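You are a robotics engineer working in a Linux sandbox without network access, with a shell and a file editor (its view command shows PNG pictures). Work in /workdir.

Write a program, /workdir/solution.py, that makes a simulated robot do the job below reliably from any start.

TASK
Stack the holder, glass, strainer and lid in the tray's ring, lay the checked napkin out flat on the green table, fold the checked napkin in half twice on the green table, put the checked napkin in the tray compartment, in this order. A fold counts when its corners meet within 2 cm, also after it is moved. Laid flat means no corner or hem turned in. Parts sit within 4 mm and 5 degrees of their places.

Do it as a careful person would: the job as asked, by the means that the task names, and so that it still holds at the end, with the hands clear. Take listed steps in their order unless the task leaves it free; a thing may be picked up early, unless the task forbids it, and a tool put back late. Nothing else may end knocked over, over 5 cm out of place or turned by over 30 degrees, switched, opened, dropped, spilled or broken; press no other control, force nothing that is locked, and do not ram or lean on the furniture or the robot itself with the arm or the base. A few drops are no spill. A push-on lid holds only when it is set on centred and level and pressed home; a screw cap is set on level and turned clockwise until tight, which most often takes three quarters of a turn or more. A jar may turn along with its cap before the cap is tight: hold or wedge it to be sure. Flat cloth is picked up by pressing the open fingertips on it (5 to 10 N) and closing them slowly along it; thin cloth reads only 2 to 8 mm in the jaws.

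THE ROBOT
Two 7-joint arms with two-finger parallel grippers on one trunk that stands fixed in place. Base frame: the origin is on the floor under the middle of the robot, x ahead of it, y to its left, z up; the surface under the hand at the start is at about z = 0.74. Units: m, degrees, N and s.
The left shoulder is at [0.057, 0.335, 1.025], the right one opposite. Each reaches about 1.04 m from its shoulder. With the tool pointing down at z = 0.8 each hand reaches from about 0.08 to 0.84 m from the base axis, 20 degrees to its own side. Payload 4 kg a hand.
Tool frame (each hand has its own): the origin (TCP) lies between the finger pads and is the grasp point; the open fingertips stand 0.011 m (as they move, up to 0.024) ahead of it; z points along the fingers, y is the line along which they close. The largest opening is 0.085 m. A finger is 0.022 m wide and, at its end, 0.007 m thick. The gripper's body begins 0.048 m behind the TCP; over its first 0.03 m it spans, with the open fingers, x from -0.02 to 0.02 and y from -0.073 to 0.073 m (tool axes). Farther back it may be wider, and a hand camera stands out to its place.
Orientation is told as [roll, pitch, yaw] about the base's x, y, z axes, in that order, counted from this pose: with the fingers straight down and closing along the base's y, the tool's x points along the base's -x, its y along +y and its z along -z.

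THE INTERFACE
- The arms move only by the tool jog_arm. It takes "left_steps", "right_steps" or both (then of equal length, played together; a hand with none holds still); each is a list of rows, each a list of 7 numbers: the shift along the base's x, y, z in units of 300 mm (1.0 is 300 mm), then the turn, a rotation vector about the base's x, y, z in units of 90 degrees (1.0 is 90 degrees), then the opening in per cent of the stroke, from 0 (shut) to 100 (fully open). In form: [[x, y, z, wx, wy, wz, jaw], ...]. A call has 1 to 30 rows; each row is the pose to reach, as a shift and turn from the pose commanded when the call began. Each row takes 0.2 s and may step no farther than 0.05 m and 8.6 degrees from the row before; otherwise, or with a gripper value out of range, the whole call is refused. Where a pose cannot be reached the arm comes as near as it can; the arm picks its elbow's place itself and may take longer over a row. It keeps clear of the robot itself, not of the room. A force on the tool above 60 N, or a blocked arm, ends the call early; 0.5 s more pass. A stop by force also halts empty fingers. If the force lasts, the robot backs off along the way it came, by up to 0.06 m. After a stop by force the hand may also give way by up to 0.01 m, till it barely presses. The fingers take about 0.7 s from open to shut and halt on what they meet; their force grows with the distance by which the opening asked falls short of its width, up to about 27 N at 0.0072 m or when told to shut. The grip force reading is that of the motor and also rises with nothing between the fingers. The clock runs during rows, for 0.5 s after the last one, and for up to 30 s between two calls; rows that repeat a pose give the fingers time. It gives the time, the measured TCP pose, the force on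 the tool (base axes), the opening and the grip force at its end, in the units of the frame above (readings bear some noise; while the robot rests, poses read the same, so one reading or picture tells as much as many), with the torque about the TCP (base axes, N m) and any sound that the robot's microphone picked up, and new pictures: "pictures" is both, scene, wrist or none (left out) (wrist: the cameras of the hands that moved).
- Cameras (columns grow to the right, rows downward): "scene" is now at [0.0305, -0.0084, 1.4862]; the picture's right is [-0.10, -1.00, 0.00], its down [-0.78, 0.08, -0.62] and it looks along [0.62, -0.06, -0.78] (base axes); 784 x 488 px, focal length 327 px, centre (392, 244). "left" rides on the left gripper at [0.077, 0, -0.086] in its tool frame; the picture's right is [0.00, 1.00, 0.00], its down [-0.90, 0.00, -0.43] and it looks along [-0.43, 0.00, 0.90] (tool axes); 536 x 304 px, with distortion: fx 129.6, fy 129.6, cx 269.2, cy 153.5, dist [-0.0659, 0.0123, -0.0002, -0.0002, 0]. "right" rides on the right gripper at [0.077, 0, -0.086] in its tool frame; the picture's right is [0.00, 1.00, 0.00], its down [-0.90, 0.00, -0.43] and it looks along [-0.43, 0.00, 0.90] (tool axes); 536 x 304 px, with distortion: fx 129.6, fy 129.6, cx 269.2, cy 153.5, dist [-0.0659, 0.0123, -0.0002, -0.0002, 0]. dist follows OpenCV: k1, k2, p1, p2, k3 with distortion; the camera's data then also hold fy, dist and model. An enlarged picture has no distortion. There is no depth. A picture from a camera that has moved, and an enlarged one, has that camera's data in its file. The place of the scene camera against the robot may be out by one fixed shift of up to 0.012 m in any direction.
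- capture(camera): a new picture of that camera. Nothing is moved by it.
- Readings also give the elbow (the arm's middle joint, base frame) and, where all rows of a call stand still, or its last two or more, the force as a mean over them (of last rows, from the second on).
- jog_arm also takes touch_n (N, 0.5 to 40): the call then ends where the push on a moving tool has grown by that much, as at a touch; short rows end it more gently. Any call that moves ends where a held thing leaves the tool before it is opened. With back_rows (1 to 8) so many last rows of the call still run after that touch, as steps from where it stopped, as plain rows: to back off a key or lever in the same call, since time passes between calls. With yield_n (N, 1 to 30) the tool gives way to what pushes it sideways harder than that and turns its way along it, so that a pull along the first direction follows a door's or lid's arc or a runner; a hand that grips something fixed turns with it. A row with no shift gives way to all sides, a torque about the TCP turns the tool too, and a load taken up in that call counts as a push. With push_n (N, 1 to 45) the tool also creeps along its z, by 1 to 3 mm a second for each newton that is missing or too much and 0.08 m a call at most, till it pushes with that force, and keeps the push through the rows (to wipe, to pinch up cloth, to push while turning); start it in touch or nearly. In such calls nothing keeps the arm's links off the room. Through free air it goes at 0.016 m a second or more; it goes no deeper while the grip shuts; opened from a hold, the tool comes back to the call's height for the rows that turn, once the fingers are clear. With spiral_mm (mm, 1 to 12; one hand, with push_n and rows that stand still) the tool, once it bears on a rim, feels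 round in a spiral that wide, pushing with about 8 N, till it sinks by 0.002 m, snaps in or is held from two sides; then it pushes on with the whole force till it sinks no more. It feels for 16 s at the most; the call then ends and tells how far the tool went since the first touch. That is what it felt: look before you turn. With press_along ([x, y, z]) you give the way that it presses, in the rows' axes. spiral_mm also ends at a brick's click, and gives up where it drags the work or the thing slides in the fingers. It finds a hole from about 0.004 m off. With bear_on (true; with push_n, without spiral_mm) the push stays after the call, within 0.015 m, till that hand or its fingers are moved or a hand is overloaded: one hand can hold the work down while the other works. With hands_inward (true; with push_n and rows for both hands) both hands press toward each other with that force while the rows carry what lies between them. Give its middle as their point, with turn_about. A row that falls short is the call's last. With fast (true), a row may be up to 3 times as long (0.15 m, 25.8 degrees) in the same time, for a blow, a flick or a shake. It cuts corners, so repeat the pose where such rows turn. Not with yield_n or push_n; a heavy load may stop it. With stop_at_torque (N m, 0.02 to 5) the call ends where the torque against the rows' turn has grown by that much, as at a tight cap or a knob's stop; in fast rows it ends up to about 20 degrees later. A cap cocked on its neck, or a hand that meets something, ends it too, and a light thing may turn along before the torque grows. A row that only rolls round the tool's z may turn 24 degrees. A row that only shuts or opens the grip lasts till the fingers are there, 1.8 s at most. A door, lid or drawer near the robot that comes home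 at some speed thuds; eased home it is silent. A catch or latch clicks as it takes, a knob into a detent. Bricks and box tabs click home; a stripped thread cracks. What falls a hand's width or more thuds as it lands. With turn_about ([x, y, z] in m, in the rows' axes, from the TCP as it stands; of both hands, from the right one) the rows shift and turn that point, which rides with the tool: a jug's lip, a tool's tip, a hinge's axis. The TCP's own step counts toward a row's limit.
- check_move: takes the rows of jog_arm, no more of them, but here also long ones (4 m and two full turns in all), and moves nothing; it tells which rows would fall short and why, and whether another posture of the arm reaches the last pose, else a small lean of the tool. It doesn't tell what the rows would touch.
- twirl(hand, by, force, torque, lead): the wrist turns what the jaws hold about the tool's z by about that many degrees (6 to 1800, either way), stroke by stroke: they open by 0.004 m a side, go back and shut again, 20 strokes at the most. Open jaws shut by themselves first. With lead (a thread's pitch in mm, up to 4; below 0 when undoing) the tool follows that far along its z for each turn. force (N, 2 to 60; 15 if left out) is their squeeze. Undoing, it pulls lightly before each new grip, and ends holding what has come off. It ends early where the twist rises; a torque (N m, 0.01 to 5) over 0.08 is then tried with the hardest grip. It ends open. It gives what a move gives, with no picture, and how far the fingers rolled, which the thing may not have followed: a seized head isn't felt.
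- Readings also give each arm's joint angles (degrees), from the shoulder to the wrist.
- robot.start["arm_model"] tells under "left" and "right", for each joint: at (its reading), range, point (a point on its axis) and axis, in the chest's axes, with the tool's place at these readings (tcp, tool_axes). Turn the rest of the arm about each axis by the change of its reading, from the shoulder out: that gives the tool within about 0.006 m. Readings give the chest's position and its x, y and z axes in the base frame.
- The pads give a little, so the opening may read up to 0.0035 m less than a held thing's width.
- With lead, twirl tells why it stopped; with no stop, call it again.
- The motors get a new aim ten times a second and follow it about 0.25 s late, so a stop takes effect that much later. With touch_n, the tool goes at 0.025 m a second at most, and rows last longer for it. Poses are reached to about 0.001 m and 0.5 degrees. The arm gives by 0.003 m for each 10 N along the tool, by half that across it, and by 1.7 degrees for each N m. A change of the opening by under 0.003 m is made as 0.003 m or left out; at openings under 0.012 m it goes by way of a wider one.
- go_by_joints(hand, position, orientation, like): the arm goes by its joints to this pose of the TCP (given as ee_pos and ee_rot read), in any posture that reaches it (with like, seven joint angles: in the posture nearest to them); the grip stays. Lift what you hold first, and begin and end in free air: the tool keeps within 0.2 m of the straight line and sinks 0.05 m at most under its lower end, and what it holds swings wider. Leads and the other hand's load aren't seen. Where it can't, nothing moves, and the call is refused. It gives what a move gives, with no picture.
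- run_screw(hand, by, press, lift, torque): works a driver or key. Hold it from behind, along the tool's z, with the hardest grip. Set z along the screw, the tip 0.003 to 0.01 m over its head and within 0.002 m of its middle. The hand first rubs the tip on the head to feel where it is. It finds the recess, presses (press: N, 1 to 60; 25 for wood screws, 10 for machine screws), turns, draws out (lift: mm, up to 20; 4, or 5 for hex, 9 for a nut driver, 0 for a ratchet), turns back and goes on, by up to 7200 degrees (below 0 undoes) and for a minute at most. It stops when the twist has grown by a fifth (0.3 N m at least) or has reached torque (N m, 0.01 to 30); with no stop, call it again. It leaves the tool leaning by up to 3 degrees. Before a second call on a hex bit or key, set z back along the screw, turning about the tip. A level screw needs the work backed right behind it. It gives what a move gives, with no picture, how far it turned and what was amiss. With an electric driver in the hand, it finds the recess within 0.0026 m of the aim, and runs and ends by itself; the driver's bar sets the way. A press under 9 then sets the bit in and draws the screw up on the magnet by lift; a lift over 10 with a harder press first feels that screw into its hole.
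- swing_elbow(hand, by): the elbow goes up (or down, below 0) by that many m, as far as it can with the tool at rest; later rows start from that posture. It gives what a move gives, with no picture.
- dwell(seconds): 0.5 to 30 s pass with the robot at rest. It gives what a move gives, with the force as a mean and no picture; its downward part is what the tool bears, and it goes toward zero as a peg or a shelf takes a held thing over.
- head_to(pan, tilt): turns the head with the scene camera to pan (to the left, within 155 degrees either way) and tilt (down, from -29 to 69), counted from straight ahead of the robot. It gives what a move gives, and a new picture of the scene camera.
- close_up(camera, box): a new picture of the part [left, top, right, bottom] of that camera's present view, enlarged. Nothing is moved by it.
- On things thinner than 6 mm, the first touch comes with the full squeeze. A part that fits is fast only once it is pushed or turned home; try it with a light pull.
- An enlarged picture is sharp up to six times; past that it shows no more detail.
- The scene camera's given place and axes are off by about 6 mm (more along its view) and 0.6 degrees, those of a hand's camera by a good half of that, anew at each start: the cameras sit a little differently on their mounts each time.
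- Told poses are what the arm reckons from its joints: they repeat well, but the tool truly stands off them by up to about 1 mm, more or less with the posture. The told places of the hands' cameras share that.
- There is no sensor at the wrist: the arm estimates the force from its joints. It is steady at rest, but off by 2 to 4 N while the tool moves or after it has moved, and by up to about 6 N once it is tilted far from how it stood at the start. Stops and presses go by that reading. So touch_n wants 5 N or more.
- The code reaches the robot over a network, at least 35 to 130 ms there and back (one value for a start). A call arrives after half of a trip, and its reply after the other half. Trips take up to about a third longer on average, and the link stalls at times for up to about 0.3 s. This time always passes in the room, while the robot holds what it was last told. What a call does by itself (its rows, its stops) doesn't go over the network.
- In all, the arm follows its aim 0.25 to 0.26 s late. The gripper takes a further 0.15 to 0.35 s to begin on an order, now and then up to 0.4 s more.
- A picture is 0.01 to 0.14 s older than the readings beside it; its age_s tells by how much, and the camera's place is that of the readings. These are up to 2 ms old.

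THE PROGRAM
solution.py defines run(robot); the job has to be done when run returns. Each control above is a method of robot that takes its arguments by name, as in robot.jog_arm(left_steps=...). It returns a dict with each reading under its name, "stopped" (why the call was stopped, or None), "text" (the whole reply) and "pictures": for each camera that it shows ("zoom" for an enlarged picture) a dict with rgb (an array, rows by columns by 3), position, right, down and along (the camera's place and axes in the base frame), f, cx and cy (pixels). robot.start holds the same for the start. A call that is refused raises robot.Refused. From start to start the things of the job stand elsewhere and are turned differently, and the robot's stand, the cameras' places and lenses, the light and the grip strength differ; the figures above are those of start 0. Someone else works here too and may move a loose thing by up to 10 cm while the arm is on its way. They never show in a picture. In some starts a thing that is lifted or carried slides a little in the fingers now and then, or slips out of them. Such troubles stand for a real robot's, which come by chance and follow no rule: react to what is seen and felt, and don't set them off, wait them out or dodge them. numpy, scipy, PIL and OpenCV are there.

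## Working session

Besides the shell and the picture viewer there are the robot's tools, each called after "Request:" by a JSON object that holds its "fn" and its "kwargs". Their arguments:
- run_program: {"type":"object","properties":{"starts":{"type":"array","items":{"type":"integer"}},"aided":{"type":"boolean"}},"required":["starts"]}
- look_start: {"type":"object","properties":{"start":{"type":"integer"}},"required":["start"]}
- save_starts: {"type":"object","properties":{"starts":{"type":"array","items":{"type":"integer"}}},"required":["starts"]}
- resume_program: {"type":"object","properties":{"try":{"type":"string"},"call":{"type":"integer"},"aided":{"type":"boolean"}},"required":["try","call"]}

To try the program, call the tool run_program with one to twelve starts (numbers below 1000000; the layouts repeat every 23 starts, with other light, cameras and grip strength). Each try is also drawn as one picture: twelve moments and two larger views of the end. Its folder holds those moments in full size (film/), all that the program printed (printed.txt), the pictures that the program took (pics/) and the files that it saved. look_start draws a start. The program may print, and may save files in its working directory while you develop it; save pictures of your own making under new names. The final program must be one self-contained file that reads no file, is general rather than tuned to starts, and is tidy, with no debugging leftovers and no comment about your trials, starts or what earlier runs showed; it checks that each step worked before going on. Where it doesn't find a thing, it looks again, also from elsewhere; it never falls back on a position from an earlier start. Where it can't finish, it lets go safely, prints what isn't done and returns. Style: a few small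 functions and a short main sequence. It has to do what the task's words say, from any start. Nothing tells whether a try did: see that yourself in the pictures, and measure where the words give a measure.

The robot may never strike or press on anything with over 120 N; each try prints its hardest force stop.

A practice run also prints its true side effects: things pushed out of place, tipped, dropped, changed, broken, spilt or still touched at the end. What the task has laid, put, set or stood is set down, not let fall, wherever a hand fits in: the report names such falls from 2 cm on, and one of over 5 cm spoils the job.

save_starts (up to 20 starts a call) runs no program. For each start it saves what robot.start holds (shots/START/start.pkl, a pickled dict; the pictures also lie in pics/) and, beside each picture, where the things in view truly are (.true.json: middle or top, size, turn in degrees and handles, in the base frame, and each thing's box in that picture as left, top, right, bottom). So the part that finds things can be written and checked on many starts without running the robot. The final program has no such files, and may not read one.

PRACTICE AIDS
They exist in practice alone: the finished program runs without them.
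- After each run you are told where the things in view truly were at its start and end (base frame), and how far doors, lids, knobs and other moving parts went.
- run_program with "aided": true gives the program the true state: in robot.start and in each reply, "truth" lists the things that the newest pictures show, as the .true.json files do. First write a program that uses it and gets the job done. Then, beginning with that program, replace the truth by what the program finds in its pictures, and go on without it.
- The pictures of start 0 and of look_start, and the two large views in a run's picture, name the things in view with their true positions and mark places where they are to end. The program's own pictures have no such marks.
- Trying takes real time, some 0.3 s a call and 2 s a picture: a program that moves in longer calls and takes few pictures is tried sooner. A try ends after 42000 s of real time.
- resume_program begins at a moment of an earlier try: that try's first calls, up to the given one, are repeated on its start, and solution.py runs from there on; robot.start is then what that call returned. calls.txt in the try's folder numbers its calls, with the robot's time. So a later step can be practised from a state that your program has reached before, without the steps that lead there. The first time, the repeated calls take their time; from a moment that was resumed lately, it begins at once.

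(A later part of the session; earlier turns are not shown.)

```bash
cd /workdir/src; cat stack.py dbg.py x2.py lg.py pp.sh
```

```text
# ---------------------------------------------------------------- stacking

CRUISE = 0.90


def hand_points(position, axes, width):
    """Points on the outside of the gripper and its camera."""
    tip, half = fingertips(width), width / 2
    slices = [(0.011, half + 0.007, tip), (0.011, half + 0.012, tip - 0.018), (0.012, half + 0.024, tip - 0.036),
              (0.02, half + 0.031, -0.048), (0.02, 0.073, -0.078), (0.04, 0.06, -0.11), (0.045, 0.045, -0.16)]
    points = [(i * x, j * y, z) for x, y, z in slices for i in (-1, 0, 1) for j in (-1, 1)]
    points += [(i * 0.011, j * half, tip) for i in (-1, 1) for j in (-1, 1)]
    points += [(i * 0.02, j, -0.048) for i in (-1, 0, 1) for j in (-0.02, 0, 0.02)]
    points += [(i * x, j, z) for i in (-1, 1) for x, z in ((0.06, -0.07), (0.095, -0.085)) for j in (-0.022, 0.022)]
    return position + np.array(points) @ axes.T


def clearance(position, axes, width, things):
    points = hand_points(position, axes, width)
    return min([thing.gap(points) for thing in things] + [points[:, 2].min() - TABLE + 0.005])


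def opening(shape):
    return min(STROKE, shape.width + 0.024)


def grip_at(part, axes):
    """Where the TCP has to be to hold the part."""
    return part.foot + part.axis * part.shape.grip - axes[:, 2] * (fingertips(part.shape.width) - part.shape.depth)


def carried(part, foot, spin):
    """The turn that stands the part upright and then spins it, and the part standing on foot after that."""
    rotation = turn(UP, spin) @ align(part.axis, UP)
    return rotation, Sighting(part.shape, foot, UP, handle=None if part.handle is None else rotation @ part.handle)


def plan_placing(part, axes, seat, things, tray):
    """The least awkward spin with which the hand can stand the part on seat, and its cost."""
    best = np.inf, None
    for spin in np.arange(0, 360, 10) + bearing("left", seat) - 180 - yaw_of(align(part.axis, UP) @ axes):
        rotation, placed = carried(part, seat, spin)
        position, there = grip_at(placed, rotation @ axes), rotation @ axes
        cost = 0.3 * abs(twist("left", position, there))
        if placed.handle is not None:
            outward = placed.handle @ towards(tray[2])
            cost += 200 * max(0, outward - 0.8, -0.4 - outward)
        if cost < best[0] and reachable("left", position + 0.06 * UP, there):
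            cost += 6000 * max(0, 0.008 - clearance(position, there, part.shape.width + 0.012, things))
            best = min(best, (cost, spin), key=lambda option: option[0])
    return best


def plan_grip(part, seat, others, stack, tray, now):
    """Tool axes with which the part can be both taken and placed."""
    options = []
    for pitch in (15, 20, 25, 30, 40, 50, 55, -15, -30, -45, -55):
        for yaw in np.arange(0, 360, 10) + yaw_of(align(part.axis, UP) @ now):
            axes = align(UP, part.axis) @ tool(yaw, pitch)
            position, lean = grip_at(part, axes), angle(axes[:, 2], -UP)
            if lean < 50 and reachable("left", position, axes) and reachable("left", above(position, axes), axes):
                change = np.degrees(Rotation.from_matrix(axes @ now.T).magnitude())
                cost = abs(pitch) + 0.5 * max(0, lean - 20) + 0.05 * abs(twist("left", position, axes)) + 0.15 * change
                options.append((cost, position, axes))
    best = np.inf, None
    for cost, position, axes in sorted(options, key=lambda option: option[0]):
        if cost > best[0]:
            break
        path = [position - back * axes[:, 2] for back in (0, 0.025, 0.05)]
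        room = min(clearance(p, axes, opening(part.shape), others) for p in path)
        room = min([room] + [part.handle_gap(hand_points(p, axes, part.shape.width)) + 0.004 for p in path])
        cost += 6000 * max(0, 0.014 - room) + (np.inf if room < 0.002 else 0)
        if cost < best[0]:
            best = min(best, (cost + plan_placing(part, axes, seat, stack, tray)[0], axes), key=lambda option: option[0])
    if best[1] is None:
        raise Trouble(f"there is no way to take hold of the {part.shape.name}")
    return best[1]


def above(position, axes):
    """The point at cruising height from which the fingers come in along their own line."""
    return position - axes[:, 2] * max(0.05, (CRUISE - position[2]) / -axes[2, 2])


def near_line(point, a, b, distance=0.11):
    point, a, b = level(point), level(a), level(b)
    t = np.clip((point - a) @ (b - a) / ((b - a) @ (b - a) + 1e-9), 0, 1)
    return norm(a + t * (b - a) - point) < distance


class Stacker:
    """Builds the stack with the left hand."""

    def __init__(self, arms, eyes, tray):
        self.arms, self.eyes, self.tray = arms, eyes, tray
        self.stack, self.loose = [], {}

    def seat(self, shape):
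        return level(self.stack[0].top + self.stack[-1].top) / 2 + UP * (FLOOR + shape.seat)

    def rise(self):
        position, axes = self.arms.pose("left")
        height = max([CRUISE] + [part.top[2] + 0.05 for part in self.stack])
        if position[2] < height - 0.003:
            back = position - 0.03 * axes[:, 2]
            self.arms.go({"left": [(back,), (level(back) + UP * max(height, back[2]),)]})

    def find_ring(self):
        for _ in range(2):
            ring = on_tray(self.tray, RING_PLACE)
            axes = tool(bearing("left", ring) - 180, 15)
            self.arms.travel({"left": (ring - 0.09 * axes[:, 2], axes)})
            views = [self.eyes.look("left", ring, 0.075)]
            seen = measure(Sighting(RING, ring, UP), views, np.diag([0.003, 0.003, 0.0001]), 0.002 * np.eye(3)[:2])
            print('ring', ring, seen.foot, seen.score)
            self.rise()
            if seen.score > 0.35:
                self.stack = [seen]
                return
            self.tray = find_tray(self.eyes) + [0, 0, 180 - self.tray[2] // 90 % 2 * 180]
        raise Trouble("the tray's ring is not to be seen")

    def look_around(self, around, half):
        """Notes the loose parts that both cameras show near this point."""
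        views, others = self.eyes.both(around, half), list(self.stack)
        for shape in PARTS[len(self.stack) - 1:][::-1]:
            part = spot(shape, views, around, 1.7 * half, self.loose.get(shape), others)
            note('found', part, self)
            if part.score > SURE:
                self.loose[shape] = part
                others.append(part)

    def find(self, shape):
        """Looks beside the tray, then over it and farther round, until the part is seen."""
        for offset in [(0.02, 0.23), (0.02, 0), (0, 0.42), (0.2, 0.23), (-0.15, 0.23), (0, -0.23)]:
            if shape in self.loose:
                break
            around = on_tray(self.tray, np.array([*offset, 0.04]))
            self.rise()
            self.arms.travel({"left": aloft("left", around + 0.03 * towards(-270), tool(-270), 0.96)})
            self.look_around(around, 0.17)
        if shape not in self.loose:
            raise Trouble(f"the {shape.name} is not to be seen")
        return self.loose[shape]

    def approach(self, shape):
        """Brings the open fingers right over the part, looking until it is where it was thought to be."""
        checked = False
        for _ in range(10):
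            part = self.find(shape)
            others = [p for s, p in self.loose.items() if s is not shape] + self.stack
            here, now = self.arms.pose("left")
            axes = plan_grip(part, self.seat(shape), others, self.stack, self.tray, now)
            position = grip_at(part, axes)
            ready = position - axes[:, 2] * (shape.height - shape.grip + shape.depth + 0.022)
            change = np.degrees(Rotation.from_matrix(axes @ now.T).magnitude())
            if checked and norm(here - ready) < 0.008 and change < 6:
                return part, ready, position, axes
            if norm(np.cross(here - ready, axes[:, 2])) > 0.03 or change > 25:
                self.rise()
                ready = above(position, axes)
            self.arms.travel({"left": (ready, axes)}, jaw=100 * opening(shape) / STROKE)
            self.loose[shape] = spot(shape, self.eyes.both(part.middle), part.middle, 0.06, part)
            note('approach', self.loose[shape], self)
            checked = self.loose[shape].score > SURE
            if not checked:
                del self.loose[shape]
        raise Trouble(f"the {shape.name} does not stay where it is seen")

    def holds(self, shape):
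        return abs(self.arms.width("left") - shape.width + 0.001) < 0.006

    def pick(self, shape):
        """Takes the part; gives it as it was seen, or None after a miss."""
        part, ready, position, axes = self.approach(shape)
        self.arms.move("left", ready, axes)
        if not self.arms.move("left", position, axes, touch_n=8):
            self.arms.move("left", jaw=0)
            show(self.arms,'left','gripped')
            if self.holds(shape):
                return part
            self.arms.move("left", jaw=100 * opening(shape) / STROKE)
        show(self.arms,'left','missed')
        self.rise()
        return None

    def carry(self, part):
        """Takes the held part to just over the stack, upright; gives it as it should be there."""
        shape, (position, axes) = part.shape, self.arms.pose("left")
        seat = self.seat(shape)
        over = level(seat) + UP * (self.stack[-1].top[2] + 0.018)
        tops = [p.top[2] + 0.02 for s, p in self.loose.items() if s is not shape and near_line(p.middle, part.foot, over)]
        height = max([over[2], part.foot[2] + 0.035, *tops])
        spin = plan_placing(part, axes, seat, self.stack, self.tray)[1]
        if spin is None:
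            raise Trouble(f"the hand cannot bring the {shape.name} to the stack")
        rotation, placed = carried(part, over, spin)
        goal = over + rotation @ (position - part.foot)
        self.arms.move("left", position + UP * (height - part.foot[2] - shape.lowest(part.axis)))
        show(self.arms,'left','lifted')
        if self.holds(shape):
            self.arms.travel({"left": (goal + UP * (height - over[2]), rotation @ axes)})
            show(self.arms,'left','carried')
        if self.holds(shape):
            self.arms.move("left", goal, rotation @ axes)
        return placed

    def line_up(self, placed):
        """Looks how the part sits in the fingers and brings it upright to where it should be; tells if it is held."""
        shape, over = placed.shape, placed.foot
        for _ in range(4):
            position, axes = self.arms.pose("left")
            shift = np.array([0.006 * axes[:, 0], 0.0015 * axes[:, 1], 0.006 * axes[:, 2]])
            swivel = np.array([0.02 * axes[:, 0], 0.2 * axes[:, 1]])
            part = self.holds(shape) and measure(placed, self.eyes.both(placed.middle), shift, swivel)
            if part: note('in hand', part, self, over)
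            if not part or part.score < 0.2:
                return False
            rotation = align(part.axis, UP) if angle(part.axis, UP) > 2 else np.eye(3)
            pivot = part.foot + part.axis * shape.height * 0.75
            self.arms.move("left", over + UP * shape.height * 0.75 + rotation @ (position - pivot), rotation @ axes)
            if norm(part.foot - over) < 0.003 and angle(part.axis, UP) < 3:
                break
        return True

    def lower(self, part):
        """Lowers the part until it touches, feeling for its seat if need be; tells whether it got home."""
        position = self.arms.pose("left")[0]
        home = position + UP * (FLOOR + part.shape.seat - part.foot[2])
        self.arms.move("left", position - 0.01 * UP)
        self.arms.move("left", home - 0.008 * UP, step=0.003, touch_n=6)
        show(self.arms,'left','touched'); print('   short of home',self.arms.pose('left')[0]-home)
        if 0.003 < self.arms.pose("left")[0][2] - home[2] < 0.012:
            self.arms.go({"left": [()] * 3}, push_n=8, press_along=[0, 0, -1], spiral_mm=4)
            show(self.arms,'left','spiral'); print('   short of home',self.arms.pose('left')[0]-home, self.arms.state['text'][-400:])
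        if self.arms.pose("left")[0][2] - home[2] < 0.004:
            return True
        self.arms.move("left", position)
        return False

    def release(self, shape):
        self.arms.move("left", jaw=100 * min(STROKE, shape.width + 0.018) / STROKE)
        position, axes = self.arms.pose("left")
        self.arms.move("left", position - axes[:, 2] * (shape.height - shape.grip + shape.depth + 0.045))

    def seated(self, shape):
        """Looks at the part that was let go, and counts it to the stack if it sits right."""
        seat = self.seat(shape)
        part = measure(Sighting(shape, seat, UP), self.eyes.both(seat + UP * shape.height / 2), 0.003 * np.eye(3), 0.04 * np.eye(3)[:2])
        note('placed', part, self, seat)
        if part.score > SURE and norm(part.middle - seat - UP * shape.height / 2) < 0.0035 and angle(part.axis, UP) < 8:
            self.stack.append(part)
            del self.loose[shape]
            return True
        self.loose[shape] = part
        return False

    def add(self, shape):
        for _ in range(5):
            part = self.pick(shape)
            if part is None:
                continue
            placed = self.carry(part)
            any(not self.line_up(placed) or self.lower(placed) for _ in range(3))
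            self.release(shape)
            if self.seated(shape):
                return
        raise Trouble(f"the {shape.name} is not on the stack")


SURE = 0.27
RING_PLACE = np.array([0.11, 0, 0.006])


def survey(arms, eyes):
    """Measures the tray from several sides, which also tells how the cameras sit on their mounts."""
    aside = {"left": (np.array([0.42, 0.5, 0.98]), tool(-270)), "right": (np.array([0.36, -0.52, 0.98]), tool(-255))}
    tray = spot_tray(eyes.look("scene"))
    middle = on_tray(tray, np.zeros(3))
    views = {"scene": [eyes.look("scene", middle, 0.22)], "left": [], "right": []}
    for hand, other in (HANDS, HANDS[::-1]):
        for yaw in (-90, -270):
            point = middle + 0.03 * towards(yaw) + 0.04 * unit(level(SHOULDER[hand] - middle))
            arms.travel({hand: aloft(hand, point, tool(yaw), 0.93), other: aside[other]})
            views[hand].append(eyes.look(hand, middle, 0.2))
    arms.travel({"right": aside["right"]})
    tray, eyes.fix = fit_tray(views, calibrate=True)
    print('tray',tray,eyes.fix)
    return tray
import pickle, time
def truth(r): return {t['name']:t for t in r.get('truth',[])}
def show(a,h,tag=''):
    l=a.state; print(f"{tag} t={l['time_s']} {h} p={l[h+'_ee_pos']} r={l[h+'_ee_rot']} F={l[h+'_force']} w={l[h+'_gripper_width']} g={l[h+'_gripper_force']} {l['stopped'] or ''}")
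    for x in l['text'].split('\n'):
        if 'reach' in x or 'sound' in x or 'left the' in x: print('   !',x[:200])
def pack(pic):
    d={k:v for k,v in pic.items() if k!='rgb'}; d['png']=cv2.imencode('.png',pic['rgb'])[1]; return d
np.set_printoptions(precision=4,suppress=True,linewidth=170)
NAMES={'holder':'glass holder','glass':'tea glass','strainer':'tea strainer','lid':'strainer lid'}
LOG={'pics':[],'notes':[]}; TRUTH={}
def spy(robot):
    orig=robot.close_up
    class R:
        def __getattr__(s,k): return getattr(robot,k)
        def close_up(s,**kw):
            r=orig(**kw); d=pack(r['pictures']['zoom']); d.update(cam=kw['camera'],box=kw['box'],truth=truth(r)); LOG['pics'].append(d); TRUTH.update(truth(r)); return r
    TRUTH.update(truth(robot.start)); LOG['truth0']=dict(TRUTH); LOG['start']={k:pack(v) for k,v in robot.start['pictures'].items()}
    return R()
def note(tag,part,st,ref=None):
    t=TRUTH.get(NAMES[part.shape.name]); a=st.arms
    LOG['notes'].append(dict(tag=tag,name=part.shape.name,n=len(LOG['pics']),foot=part.foot,axis=part.axis,truth=t,pose=a.pose('left'),ref=ref)); LOG['fix']=st.eyes.fix; LOG['green']=st.eyes.green; LOG['tray']=st.tray
    print(f"{a.state['time_s']} {tag} {part.shape.name} mid {part.middle} tilt {angle(part.axis,UP):.1f} score {part.score:.2f}",'' if part.handle is None else 'handle %.0f'%heading(part.handle),'' if ref is None else f'off {(part.foot-ref)*1000}','| true',t and (t['centre'],t['tilt'],t['yaw']))
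def dump(): pickle.dump(LOG,open('log.pkl','wb'))
def seen(tag,n,f):
    t=TRUTH.get('checked napkin'); c=np.array(t['own_corners']); LOG['fix']=f.eyes.fix; LOG['green']=f.eyes.green
    LOG['notes'].append(dict(tag=tag,name='napkin',n=len(LOG['pics']),corners=n.corners,truth=t))
    e=[(q-c[norm(c-q).argmin()])[:2]*1000 for q in n.corners]
    print(f"{f.arms.state['time_s']} {tag} true {c.tolist()} sides {np.round(norm(c-np.roll(c,-1,0))*1000)} diag {np.round(norm(c[:2]-c[2:])*1000)} top {t['top_z']} open {t['lies_open']}\n      seen sides {np.round(n.sides*1000)} area {n.area/SIDE**2:.3f} err {np.round(e).astype(int).tolist()} checks {[round(float(np.ptp(n.ruler(k)[1])),2) for k in range(4)]} sharp {[round(float(n.sharpness(k))*1000,1) for k in range(4)]}")
def peek(f,tag):
    v=f.eyes.look('scene',f.middle+[0,0.05,0.04],0.25); t=TRUTH.get('checked napkin'); c=np.array(t['own_corners'])
    LOG['notes'].append(dict(tag=tag,name='napkin',n=len(LOG['pics']),corners=None,truth=t))
    print(f"{f.arms.state['time_s']} {tag} true {c.tolist()} sides {np.round(norm(c-np.roll(c,-1,0))*1000)} diag {np.round(norm(c[:2]-c[2:])*1000)} top {t['top_z']} open {t['lies_open']}")
    return c
def resume(robot,run):
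    import glob
    o=pickle.load(open(glob.glob(f'/workdir/runs/{run}*/log.pkl')[0],'rb')); robot=spy(robot)
    st=dict(robot.dwell(seconds=0.5)); st['pictures']={c:robot.capture(camera=c)['pictures'][c] for c in ('scene','left')}
    robot.start=st; arms=Arms(robot); eyes=Eyes(robot,arms); eyes.fix=o['fix']; eyes.green=o['green']
    LOG.update(fix=o['fix'],green=o['green']); LOG['tray']=tray=o.get('tray',np.array([0.63,0.0448,0.1852]))
    return robot,arms,eyes,tray
def watch(arms,tray):
    st=Sighting(Shape('s',132,[(34,0),(34,132)],[(1,1)]),on_tray(tray,np.array([0.11,0,0.006])),UP); rows=arms.rows; arms.near=1
    def spied(paths,step,swing):
        r=rows(paths,step,swing)
        for h in r:
            g=min(st.gap(hand_points(p,a,j/100*STROKE)) for p,a,j in r[h])
            if g<0.04: print(f'   NEAR stack {h} {g:.3f} t={arms.state["time_s"]}')
        return r
    arms.rows=spied
def wrist(f,h):
    f.eyes.robot.close_up(camera=h,box=[200,130,340,230]); LOG['notes'].append(dict(tag='w'+h,name='wrist',n=len(LOG['pics'])))
def run(robot):
    t0=time.time(); robot=spy(robot); arms=Arms(robot); eyes=Eyes(robot,arms)
    try:
        tray=survey(arms,eyes)
        st=Stacker(arms,eyes,tray); st.find_ring()
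        for sh in PARTS: st.add(sh)
        st.rise()
    except Trouble as e: print('TROUBLE',e)
    finally: dump(); print('real',time.time()-t0)
exec(open('t5.py').read().split("if __name__")[0])
def loadlog(f):
    o=pickle.load(open(f,'rb')); o['views']=[View(unpack(p),o['green'].get(p['cam'],o['green']['left']),o['fix'].get(p['cam'],np.zeros(6))) for p in o['pics']]; return o
SH={s.name:s for s in PARTS}
#!/bin/sh
sed -E 's/stopped in row ([0-9]+) \((left|right) hand\): the force on the tool changed.*/touch/; s/ r=\[/ r[/; s/  +/ /g' /workdir/runs/$1*/printed.txt | cut -c1-${2:-190}
```

```bash
cd /workdir/src; cat napkin.py fold.py x3.py x4.py; cat t5.py t10.py
```

```text
# ---------------------------------------------------------------- seeing the napkin

SIDE = 0.314
CHECK = 0.0291


def leftward(way):
    return np.cross(UP, way)


class Napkin:
    """The napkin's outline, with its corners in the order near left, near right, far right, far left."""

    def __init__(self, view, outline):
        self.view, self.outline = view, outline
        self.area = cv2.contourArea(np.float32(outline[:, :2]))
        hull = outline[cv2.convexHull(np.float32(outline[:, :2]), returnPoints=False)[:, 0]]
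        quads = [widest_quad(hull, start) for start in range(0, 90, 15)]
        corners = max(quads, key=lambda quad: cv2.contourArea(np.float32(quad[:, :2])))
        self.centre = corners.mean(0)
        canon = np.array([towards(135 + 90 * k) for k in range(4)])
        orders = [np.roll(corners, k, 0) for k in range(4)]
        self.corners = max(orders, key=lambda c: (unit(c - self.centre) * canon).sum() - 8 * max(0, 0.24 - norm(c[1] - c[2])))
        self.sides = norm(np.roll(self.corners, -1, 0) - self.corners)

    def inset(self, k, depth=0.02):
        return inset(self.corners, k, depth)

    def span(self, point, way):
        """Where the line through point along way enters and leaves the cloth."""
        near = self.outline[np.abs((self.outline - point) @ leftward(way)) < 0.012]
        along = (near - point) @ way
        middle = (along.min() + along.max()) / 2
        return point + way * np.median(along[along < middle]), point + way * np.median(along[along >= middle])

    def ruler(self, k):
        """Points along the side from corner k, and how much cloth lies before each, counted in checks."""
        a, b = self.corners[k], self.corners[(k + 1) % 4]
        way, t = unit(b - a), np.arange(0, norm(b - a), 0.001)
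        points = a + t[:, None] * way
        band = points[:, None] + np.arange(0.01, 0.01 + CHECK, 0.002)[:, None] * leftward(way)
        stripes = redness(self.view.sample(self.view.project(band))).mean(1)
        wave = (stripes - stripes.mean()) * np.exp(-2j * np.pi * t / CHECK) * np.clip(np.minimum(t, t[-1] - t) / 0.008, 0, 1)
        window = np.exp(-0.5 * (np.arange(-60, 61) / 20) ** 2)
        return points, t / CHECK + np.unwrap(np.angle(np.convolve(wave, window, "same"))) / (2 * np.pi)

    def middle_mark(self, k):
        """Where between two stripes the middle of this side and of the opposite one falls."""
        marks = [sign * self.ruler(side)[1][[0, -1]].mean() for sign, side in ((1, k), (-1, (k + 2) % 4))]
        return np.angle(np.exp(2j * np.pi * np.array(marks)).sum()) / (2 * np.pi)

    def halfway(self, k, mark):
        """The point near the middle of the side from corner k where the checks show this mark."""
        points, checks = self.ruler(k)
        return points[np.abs(checks - mark - np.round(checks[[0, -1]].mean() - mark)).argmin()]

    def sharpness(self, k):
        """How far corner k stands out from the hems beside it."""
        near = self.outline[np.abs(norm(self.outline - self.corners[k]) - 0.014) < 0.002]
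        out = unit(self.corners[k] - self.inset(k))
        sides = (near - self.corners[k]) @ leftward(out) > 0
        return np.mean([(self.corners[k] - near[sides == side].mean(0)) @ out for side in (True, False)])


def inset(corners, k, depth=0.02):
    return corners[k] + depth * (unit(corners[(k + 1) % 4] - corners[k]) + unit(corners[k - 1] - corners[k]))


def widest_quad(hull, start):
    """Four points of the hull, anticlockwise, that enclose as much as any near them."""
    quad = np.array([hull[(hull @ towards(start + 90 * k)).argmax()] for k in range(4)])
    for k in list(range(4)) * 3:
        quad[k] = hull[(hull @ leftward(quad[k - 1] - quad[(k + 1) % 4])).argmax()]
    return quad


def spot_napkin(view, z=TABLE + 0.001):
    """The patch of red checks, if all of it is in view."""
    colour = view.image
    red = redness(colour)
    cloth = cv2.morphologyEx(np.uint8((red > 0.17) & (blueness(colour) > -0.14)), cv2.MORPH_OPEN, np.ones((5, 5)))
    checks = np.uint8((red > 0.75) & (cloth > 0))
    count, labels = cv2.connectedComponents(cloth)
    votes = np.bincount(labels[checks > 0], minlength=count)
    if votes.max() < 150:
        return None
    patch = np.uint8(labels == votes.argmax())
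    pixels = max(cv2.findContours(patch, cv2.RETR_EXTERNAL, cv2.CHAIN_APPROX_NONE)[0], key=len)[:, 0]
    outline = view.onto(pixels, z)
    bare = cv2.distanceTransform(1 - checks, cv2.DIST_L2, 3)[patch > 0].max() * norm(outline[0] - view.position) / view.f
    if pixels.min() < 2 or (pixels.max(0) > np.array(patch.shape[::-1]) - 3).any() or bare > 0.05:
        return None
    return Napkin(view, outline)


def table_front(view, tray):
    """The x of the table's near edge to the right of the tray."""
    grid = plan_grid(0.002, TABLE, (0.15, tray[1] - 0.5), (tray[0], tray[1] - 0.15))
    green = np.abs(redness(view.sample(view.project(grid)))) < 0.12
    solid = cv2.erode(np.uint8(green), np.ones((9, 1)), anchor=(0, 0)).mean(1) > 0.6
    return grid[solid.argmax(), 0, 0]


# ---------------------------------------------------------------- handling the napkin

TIP = fingertips(0)
HOVER = 0.92
ONE_LAYER = ((42, 42, 34, 26, 26), (18, 0))
TWO_LAYERS = ((50, 50, 42, 34, 26, 26), (18, 0))


def within_reach(hand, tip, axes, hinge=None):
    """These axes, leaning away from the shoulder as far as it takes to get the fingertips to tip."""
    hinge = -leftward(level(tip - SHOULDER[hand])) if hinge is None else hinge
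    for lean in range(0, 56):
        leaning = turn(hinge, lean) @ axes
        if stretch(hand, tip - TIP * leaning[:, 2], leaning) < 0.703:
            return leaning
    return axes


def touching(point, axes, jaw, height):
    """The pose that has the fingertips' lowest edge at this height over point."""
    width = jaw / 100 * STROKE
    edge = fingertips(width) * axes[:, 2] - 0.011 * np.clip(axes[2, 0] / 0.04, -1, 1) * axes[:, 0]
    edge -= 0.007 * np.clip(axes[2, 1] / 0.1, -1, 1) * axes[:, 1]
    return level(point) + UP * height - edge, axes, jaw


def abreast(way, pitches):
    """Axes for two hands that stand side by side along way and close across it."""
    return {h: tool(heading(way) - 180, pitch) for h, pitch in zip(HANDS, pitches)}


class Folder:
    """Spreads, folds and puts away the napkin with both hands."""

    def __init__(self, arms, eyes, tray):
        self.arms, self.eyes, self.tray = arms, eyes, tray
        self.front = table_front(eyes.look("scene"), tray)
        self.left = min(on_tray(tray, TRAY_SIZE * [i, j, 0] / 2)[1] for i in (-1, 1) for j in (-1, 1))
        self.middle = np.array([self.front + 0.21, self.left - 0.21, TABLE])

    def tips(self, hand):
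        position, axes = self.arms.pose(hand)
        return position + TIP * axes[:, 2]

    def aloft(self, hand, point, axes, height=HOVER):
        tip = level(point) + UP * height
        axes = within_reach(hand, tip, axes)
        return tip - TIP * axes[:, 2], axes

    def stand_back(self):
        """Takes both hands up and out of the scene camera's way."""
        arms = self.arms
        arms.go({h: [self.aloft(h, self.tips(h), arms.pose(h)[1])] for h in HANDS if self.tips(h)[2] < HOVER - 0.01})
        parked = {"left": (np.array([self.front + 0.1, max(0.1, self.left + 0.1), 0.96]), tool(-255)),
                  "right": (np.array([self.front + 0.12, self.left - 0.42, 0.96]), tool(-255))}
        if not all(arms.arrived(h, *parked[h]) for h in HANDS):
            arms.travel(parked)

    def look(self, tag=''):
        self.stand_back()
        for half in (0.22, 0.34):
            view = self.eyes.look("scene", self.middle, half)
            napkin = spot_napkin(view)
            if napkin:
                seen(tag, napkin, self)
                return napkin
        raise Trouble("the napkin is not to be seen")

    def press_on(self, holds, jaw, force):
        """Sets the fingertips on the cloth; gives the options that keep them pressed there."""
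        arms = self.arms
        arms.travel({h: self.aloft(h, *hold) for h, hold in holds.items()}, jaw=jaw)
        arms.go({h: [touching(*hold, jaw, 0.785)] for h, hold in holds.items()})
        offset = max(arms.state[h + "_force"][2] for h in holds)
        arms.go({h: [touching(*hold, jaw, TABLE + 0.004)] for h, hold in holds.items()}, step=0.021)
        return dict(push_n=force + max(0.0, offset), press_along=[0, 0, -1])

    def drag(self, starts, ends):
        """Presses two points of the cloth with shut fingertips and slides them over the table."""
        arms = self.arms
        way = towards(np.clip(heading(starts[1] - starts[0]), -115, -65))
        close = min(norm(starts[1] - starts[0]), norm(ends[1] - ends[0])) < 0.22
        holds = {}
        for (h, axes), a, b in zip(abreast(way, (18, -12) if close else (6, -6)).items(), starts, ends):
            holds[h] = a, within_reach(h, max(a, b, key=lambda p: norm(p - SHOULDER[h])) + 0.04 * UP, axes)
        pressing = self.press_on(holds, 0, 6)
        arms.go({h: [()] * 3 for h in HANDS}, **pressing)
        arms.go({h: [(arms.pose(h)[0] + level(b - a),)] for h, a, b in zip(HANDS, starts, ends)}, step=0.015, **pressing)
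        for h in holds: show(arms, h, 'dragged')

    def spread(self):
        """Pulls the napkin out into a square beside the tray."""
        square = np.array([[0, 0, 0], [0, -SIDE, 0], [SIDE, -SIDE, 0], [SIDE, 0, 0]]) + [self.front + 0.025, self.left - 0.04, TABLE]
        square += [[0, 0.002, 0], [0, -0.002, 0], [0.015, -0.002, 0], [0.015, 0.002, 0]]
        napkin = self.look('start')
        for attempt, pair in enumerate([(0, 1), (3, 2)]):
            if attempt:
                self.drag([napkin.inset(k, 0.045) for k in pair], [napkin.inset(k, 0.07) for k in pair])
                napkin = self.look('in')
            self.drag([napkin.inset(k) for k in pair], [inset(square, k) for k in pair])
            napkin = self.look('out')
        return napkin

    def pinch(self, holds, stages, force, toward=np.zeros(3)):
        """Gathers a ridge of cloth between the fingers of each hand, closing them in stages."""
        arms = self.arms
        pressing = self.press_on(holds, stages[0][0], force)
        for stage in stages:
            paths = {}
            for h, (_, axes) in holds.items():
                tip = arms.pose(h)[0] + axes[:, 2] * fingertips(arms.jaw[h] / 100 * STROKE)
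                paths[h] = [(tip + toward * (arms.jaw[h] - jaw) / 200 * STROKE - axes[:, 2] * fingertips(jaw / 100 * STROKE) + 0.001 * level(axes[:, 0]) * (k % 2 == 0 and jaw > 0),
                             axes, jaw) for k, jaw in enumerate(stage)]
            arms.go(paths, **pressing)
        for h in holds: show(arms, h, 'pinched'); wrist(self,h)

    def swing(self, stations, spread=0.0):
        """Carries the held edge through stations of (middle, height, heading, rolls of the hands)."""
        tips = {h: self.tips(h) for h in HANDS}
        line = level(tips["right"] - tips["left"])
        paths = {}
        for side, h in zip((-1, 1), HANDS):
            paths[h] = []
            for middle, height, way, rolls in stations:
                axes = turn(towards(way), -rolls[side > 0]) @ tool(way - 180, self.pitch[h])
                paths[h].append(self.aloft(h, middle + side * towards(way) * (norm(line) + spread) / 2, axes, TABLE + height))
        self.arms.go(paths, step=0.035)
        for h, path in paths.items():
            if not self.arms.arrived(h,*path[-1]): print('   SHORT',path[-1][0]); show(self.arms, h, 'swung')

    def let_go(self, way):
        arms = self.arms
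        arms.go({h: [(arms.pose(h)[0] + 0.001 * k * (way + UP), None, jaw) for k, jaw in enumerate((15, 30, 30, 30), 1)]
                 + [(arms.pose(h)[0] + 0.015 * way + 0.04 * UP,)] for h in HANDS})

    def take_across(self, ends, insets, pitches, stages, force):
        """Pinches both ends of a fold line and lifts them until the two halves hang."""
        way = unit(ends[1] - ends[0])
        points = ends[0] + insets[0] * way, ends[1] - insets[1] * way
        holds = {h: (p, within_reach(h, p + 0.04 * UP, axes, -leftward(way)))
                 for (h, axes), p in zip(abreast(way, pitches).items(), points)}
        self.pitch = dict(zip(HANDS, pitches))
        self.pinch(holds, stages, force)
        c=peek(self,'pinched'); print('   along',[(np.round((c-self.tips(h))@leftward(way)*1000)).tolist() for h in HANDS],'aim',[round((self.tips(h)-p)@leftward(way)*1000,1) for h,p in zip(HANDS,points)])
        middle = (self.tips("left") + self.tips("right")) / 2
        self.swing([(middle, height, heading(way), (0, 0)) for height in (0.03, 0.175)], spread=0.003)
        peek(self,'hang')
        return middle, heading(way)

    def first_fold(self, napkin):
        mark, self.mark = napkin.middle_mark(1), napkin.middle_mark(0)
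        left, right = napkin.halfway(3, -mark), napkin.halfway(1, mark)
        print('halfway',left-napkin.corners[[0,3]].mean(0),right-napkin.corners[[1,2]].mean(0),mark,self.mark)
        middle, way = self.take_across(napkin.span(left, unit(right - left)), (0.005, 0.005), (12, -12), ONE_LAYER, 8)
        end, ahead = np.array([self.front + 0.03 + SIDE / 2, self.left - 0.055, TABLE]), towards(90)
        start = end - 0.19 * ahead
        self.swing([((middle + start) / 2, 0.175, way / 2, (20, 5)), (start, 0.175, 0, (35, 10))]
                   + [(end - back * ahead, height, 0, (roll, 10)) for back, height, roll in ((0.155, 0.14, 35), (0.08, 0.08, 30), (0, 0.012, 20))])
        self.let_go(ahead)
        return self.look('fold1')

    def second_fold(self, napkin):
        crease = unit(napkin.corners[3] - napkin.corners[0])
        ends = napkin.span(napkin.halfway(1, self.mark), -leftward(crease)); print('ends',ends,crease)
        middle, way = self.take_across(ends, (-0.002, 0.0035), (14, -12), TWO_LAYERS, 8)
        end, ahead = np.array([max(0.47, self.front + 0.07), middle[1], TABLE]), towards(180)
        self.swing([(end - back * ahead, height, -90, (-r, -r)) for back, height, r in ((0.19, 0.175, 0), (0.155, 0.14, 5), (0.08, 0.08, 15), (0, 0.014, 25))])
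        self.let_go(ahead)
        return self.look('fold2')

    def put_away(self, napkin):
        way = unit(napkin.corners[1] - napkin.corners[0])
        inward = leftward(way)
        crease = napkin.span(napkin.centre, inward)[0]
        ends = napkin.span(crease + 0.03 * inward, way)
        points = ends[0] + 0.012 * way - 0.025 * inward, ends[1] - 0.008 * way - 0.025 * inward
        self.pitch = dict(zip(HANDS, (16, -10)))
        holds = {h: (p, axes) for (h, axes), p in zip(abreast(way, (16, -10)).items(), points)}
        self.pinch(holds, ((50, 50, 42, 34, 26, 26), (18, 9, 0)), 8, inward)
        peek(self,'pinched')
        middle = (self.tips("left") + self.tips("right")) / 2
        ahead = -towards(self.tray[2])
        end = on_tray(self.tray, np.array([-0.052 - 0.07, 0, 0]))
        course = self.tray[2] - 90
        self.swing([(middle, 0.03, heading(way), (0, 0)), (middle + 0.08 * inward, 0.2, heading(way), (0, 0))])
        peek(self,'hang')
        self.swing([(end - 0.13 * ahead, 0.2, course, (0, 0)), (end - 0.165 * ahead, 0.18, course, (0, 0))])
        self.swing([(end - back * ahead, height, course, (-r, -r)) for back, height, r in ((0.145, 0.14, 5), (0.075, 0.085, 12), (0, 0.02, 20))])
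        self.let_go(ahead)
        self.stand_back()
        self.middle = self.middle + [0, 0.2, 0]
        peek(self,'end')
def run(robot):
    t0=time.time(); robot=spy(robot); arms=Arms(robot); eyes=Eyes(robot,arms)
    try:
        tray,ring=survey(arms,eyes); LOG['tray']=tray; watch(arms,tray)
        f=Folder(arms,eyes,tray)
        n=f.spread(); n=f.first_fold(n); n=f.second_fold(n); f.put_away(n)
    except Trouble as e: print('TROUBLE',e)
    finally: dump(); print('real',time.time()-t0)
def run(robot):
    t0=time.time(); robot,arms,eyes,tray=resume(robot,'026'); watch(arms,tray)
    try:
        f=Folder(arms,eyes,tray); n=f.look('fold2')
        f.put_away(n)
    except Trouble as e: print('TROUBLE',e)
    finally: dump(); print('real',time.time()-t0)
exec(open('core.py').read()); exec(open('see.py').read()); exec(open('parts.py').read())
import sys,time; from dd import *
np.set_printoptions(precision=4,suppress=True,linewidth=150)
NAMES={'holder':'glass holder','glass':'tea glass','strainer':'tea strainer','lid':'strainer lid'}
def draw(v,sh,foot,ax,n=400,half=0.06):
    c=foot+ax*sh.height/2; u=v.project(c); s=half*v.f/norm(c-v.position); k=n/(2*s)
    M=np.array([[k,0,n/2-k*u[0]],[0,k,n/2-k*u[1]]]); im=(cv2.warpAffine(v.image,M,(n,n),flags=cv2.INTER_CUBIC)*[100,120,100]).clip(0,255).astype(np.uint8).copy()
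    d=v.position-foot; e=unit(d-(d@ax)*ax); P=sh.marks@np.array([e,np.cross(ax,e),ax,foot])
    for u,kd in zip(v.project(P)*k+M[:,2],sh.kind): cv2.circle(im,tuple(map(int,u.round())),1,[(255,0,255),(0,255,255),(255,255,0),(0,0,255)][int(kd)],-1)
    return im
if __name__=='__main__':
  ims=[]
  for f in sys.argv[1:]:
    o,tray,W=calibrated(f,globals()); T=o['truth0']
    for sh in PARTS:
        n=NAMES[sh.name]; t=time.time(); vs=[W['s '+n],W['w0 '+n]]
        F,A=resting_poses(sh,np.array(T[n]['centre'])+[0.004,-0.003,0],0.016,(0,10,20,30,40,88,95)); foot,ax,sc=refine(sh,vs,F,A)
        print(n,len(F),foot+ax*sh.height/2,T[n]['centre'],round(angle(ax,UP),1),T[n]['tilt'],round(float(sc),3),'low',round(float(foot[2]+sh.lowest(ax)),4),round(time.time()-t,1))
        ims+=[draw(v,sh,foot,ax) for v in vs]
  mont(ims,4,'/tmp/a.png',(400,400))
exec(open('lg.py').read())
o=loadlog(sys.argv[1]); ims=[]
for n in o['notes']:
    if n['tag'] not in ('in hand','placed'): continue
    sh=SH[n['name']]; vs=o['views'][n['n']-2:n['n']]; axes=n['pose'][1]; t=n['truth']
    if n['tag']=='in hand': p=measure(Sighting(sh,n['ref'],UP),vs,np.array([0.005*axes[:,0],0.0015*axes[:,1],0.005*axes[:,2]]),np.array([0.02*axes[:,0],0.2*axes[:,1]]))
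    else: p=measure(Sighting(sh,level(n['ref'])+UP*(FLOOR+sh.seat),UP),vs,0.003*np.eye(3),0.08*np.eye(3)[:2])
    print(n['tag'],sh.name,p.middle,round(angle(p.axis,UP),1),round(float(p.score),2),'old',n['foot']+n['axis']*sh.height/2,'true',t['centre'],t['tilt'],'footz',round(p.foot[2]-FLOOR,4))
    if sh.name in('holder','strainer') or n['tag']=='placed': ims+=[draw(v,sh,p.foot,p.axis,450,0.055) for v in vs]
mont(ims,4,'/tmp/a.png',(450,450))
```

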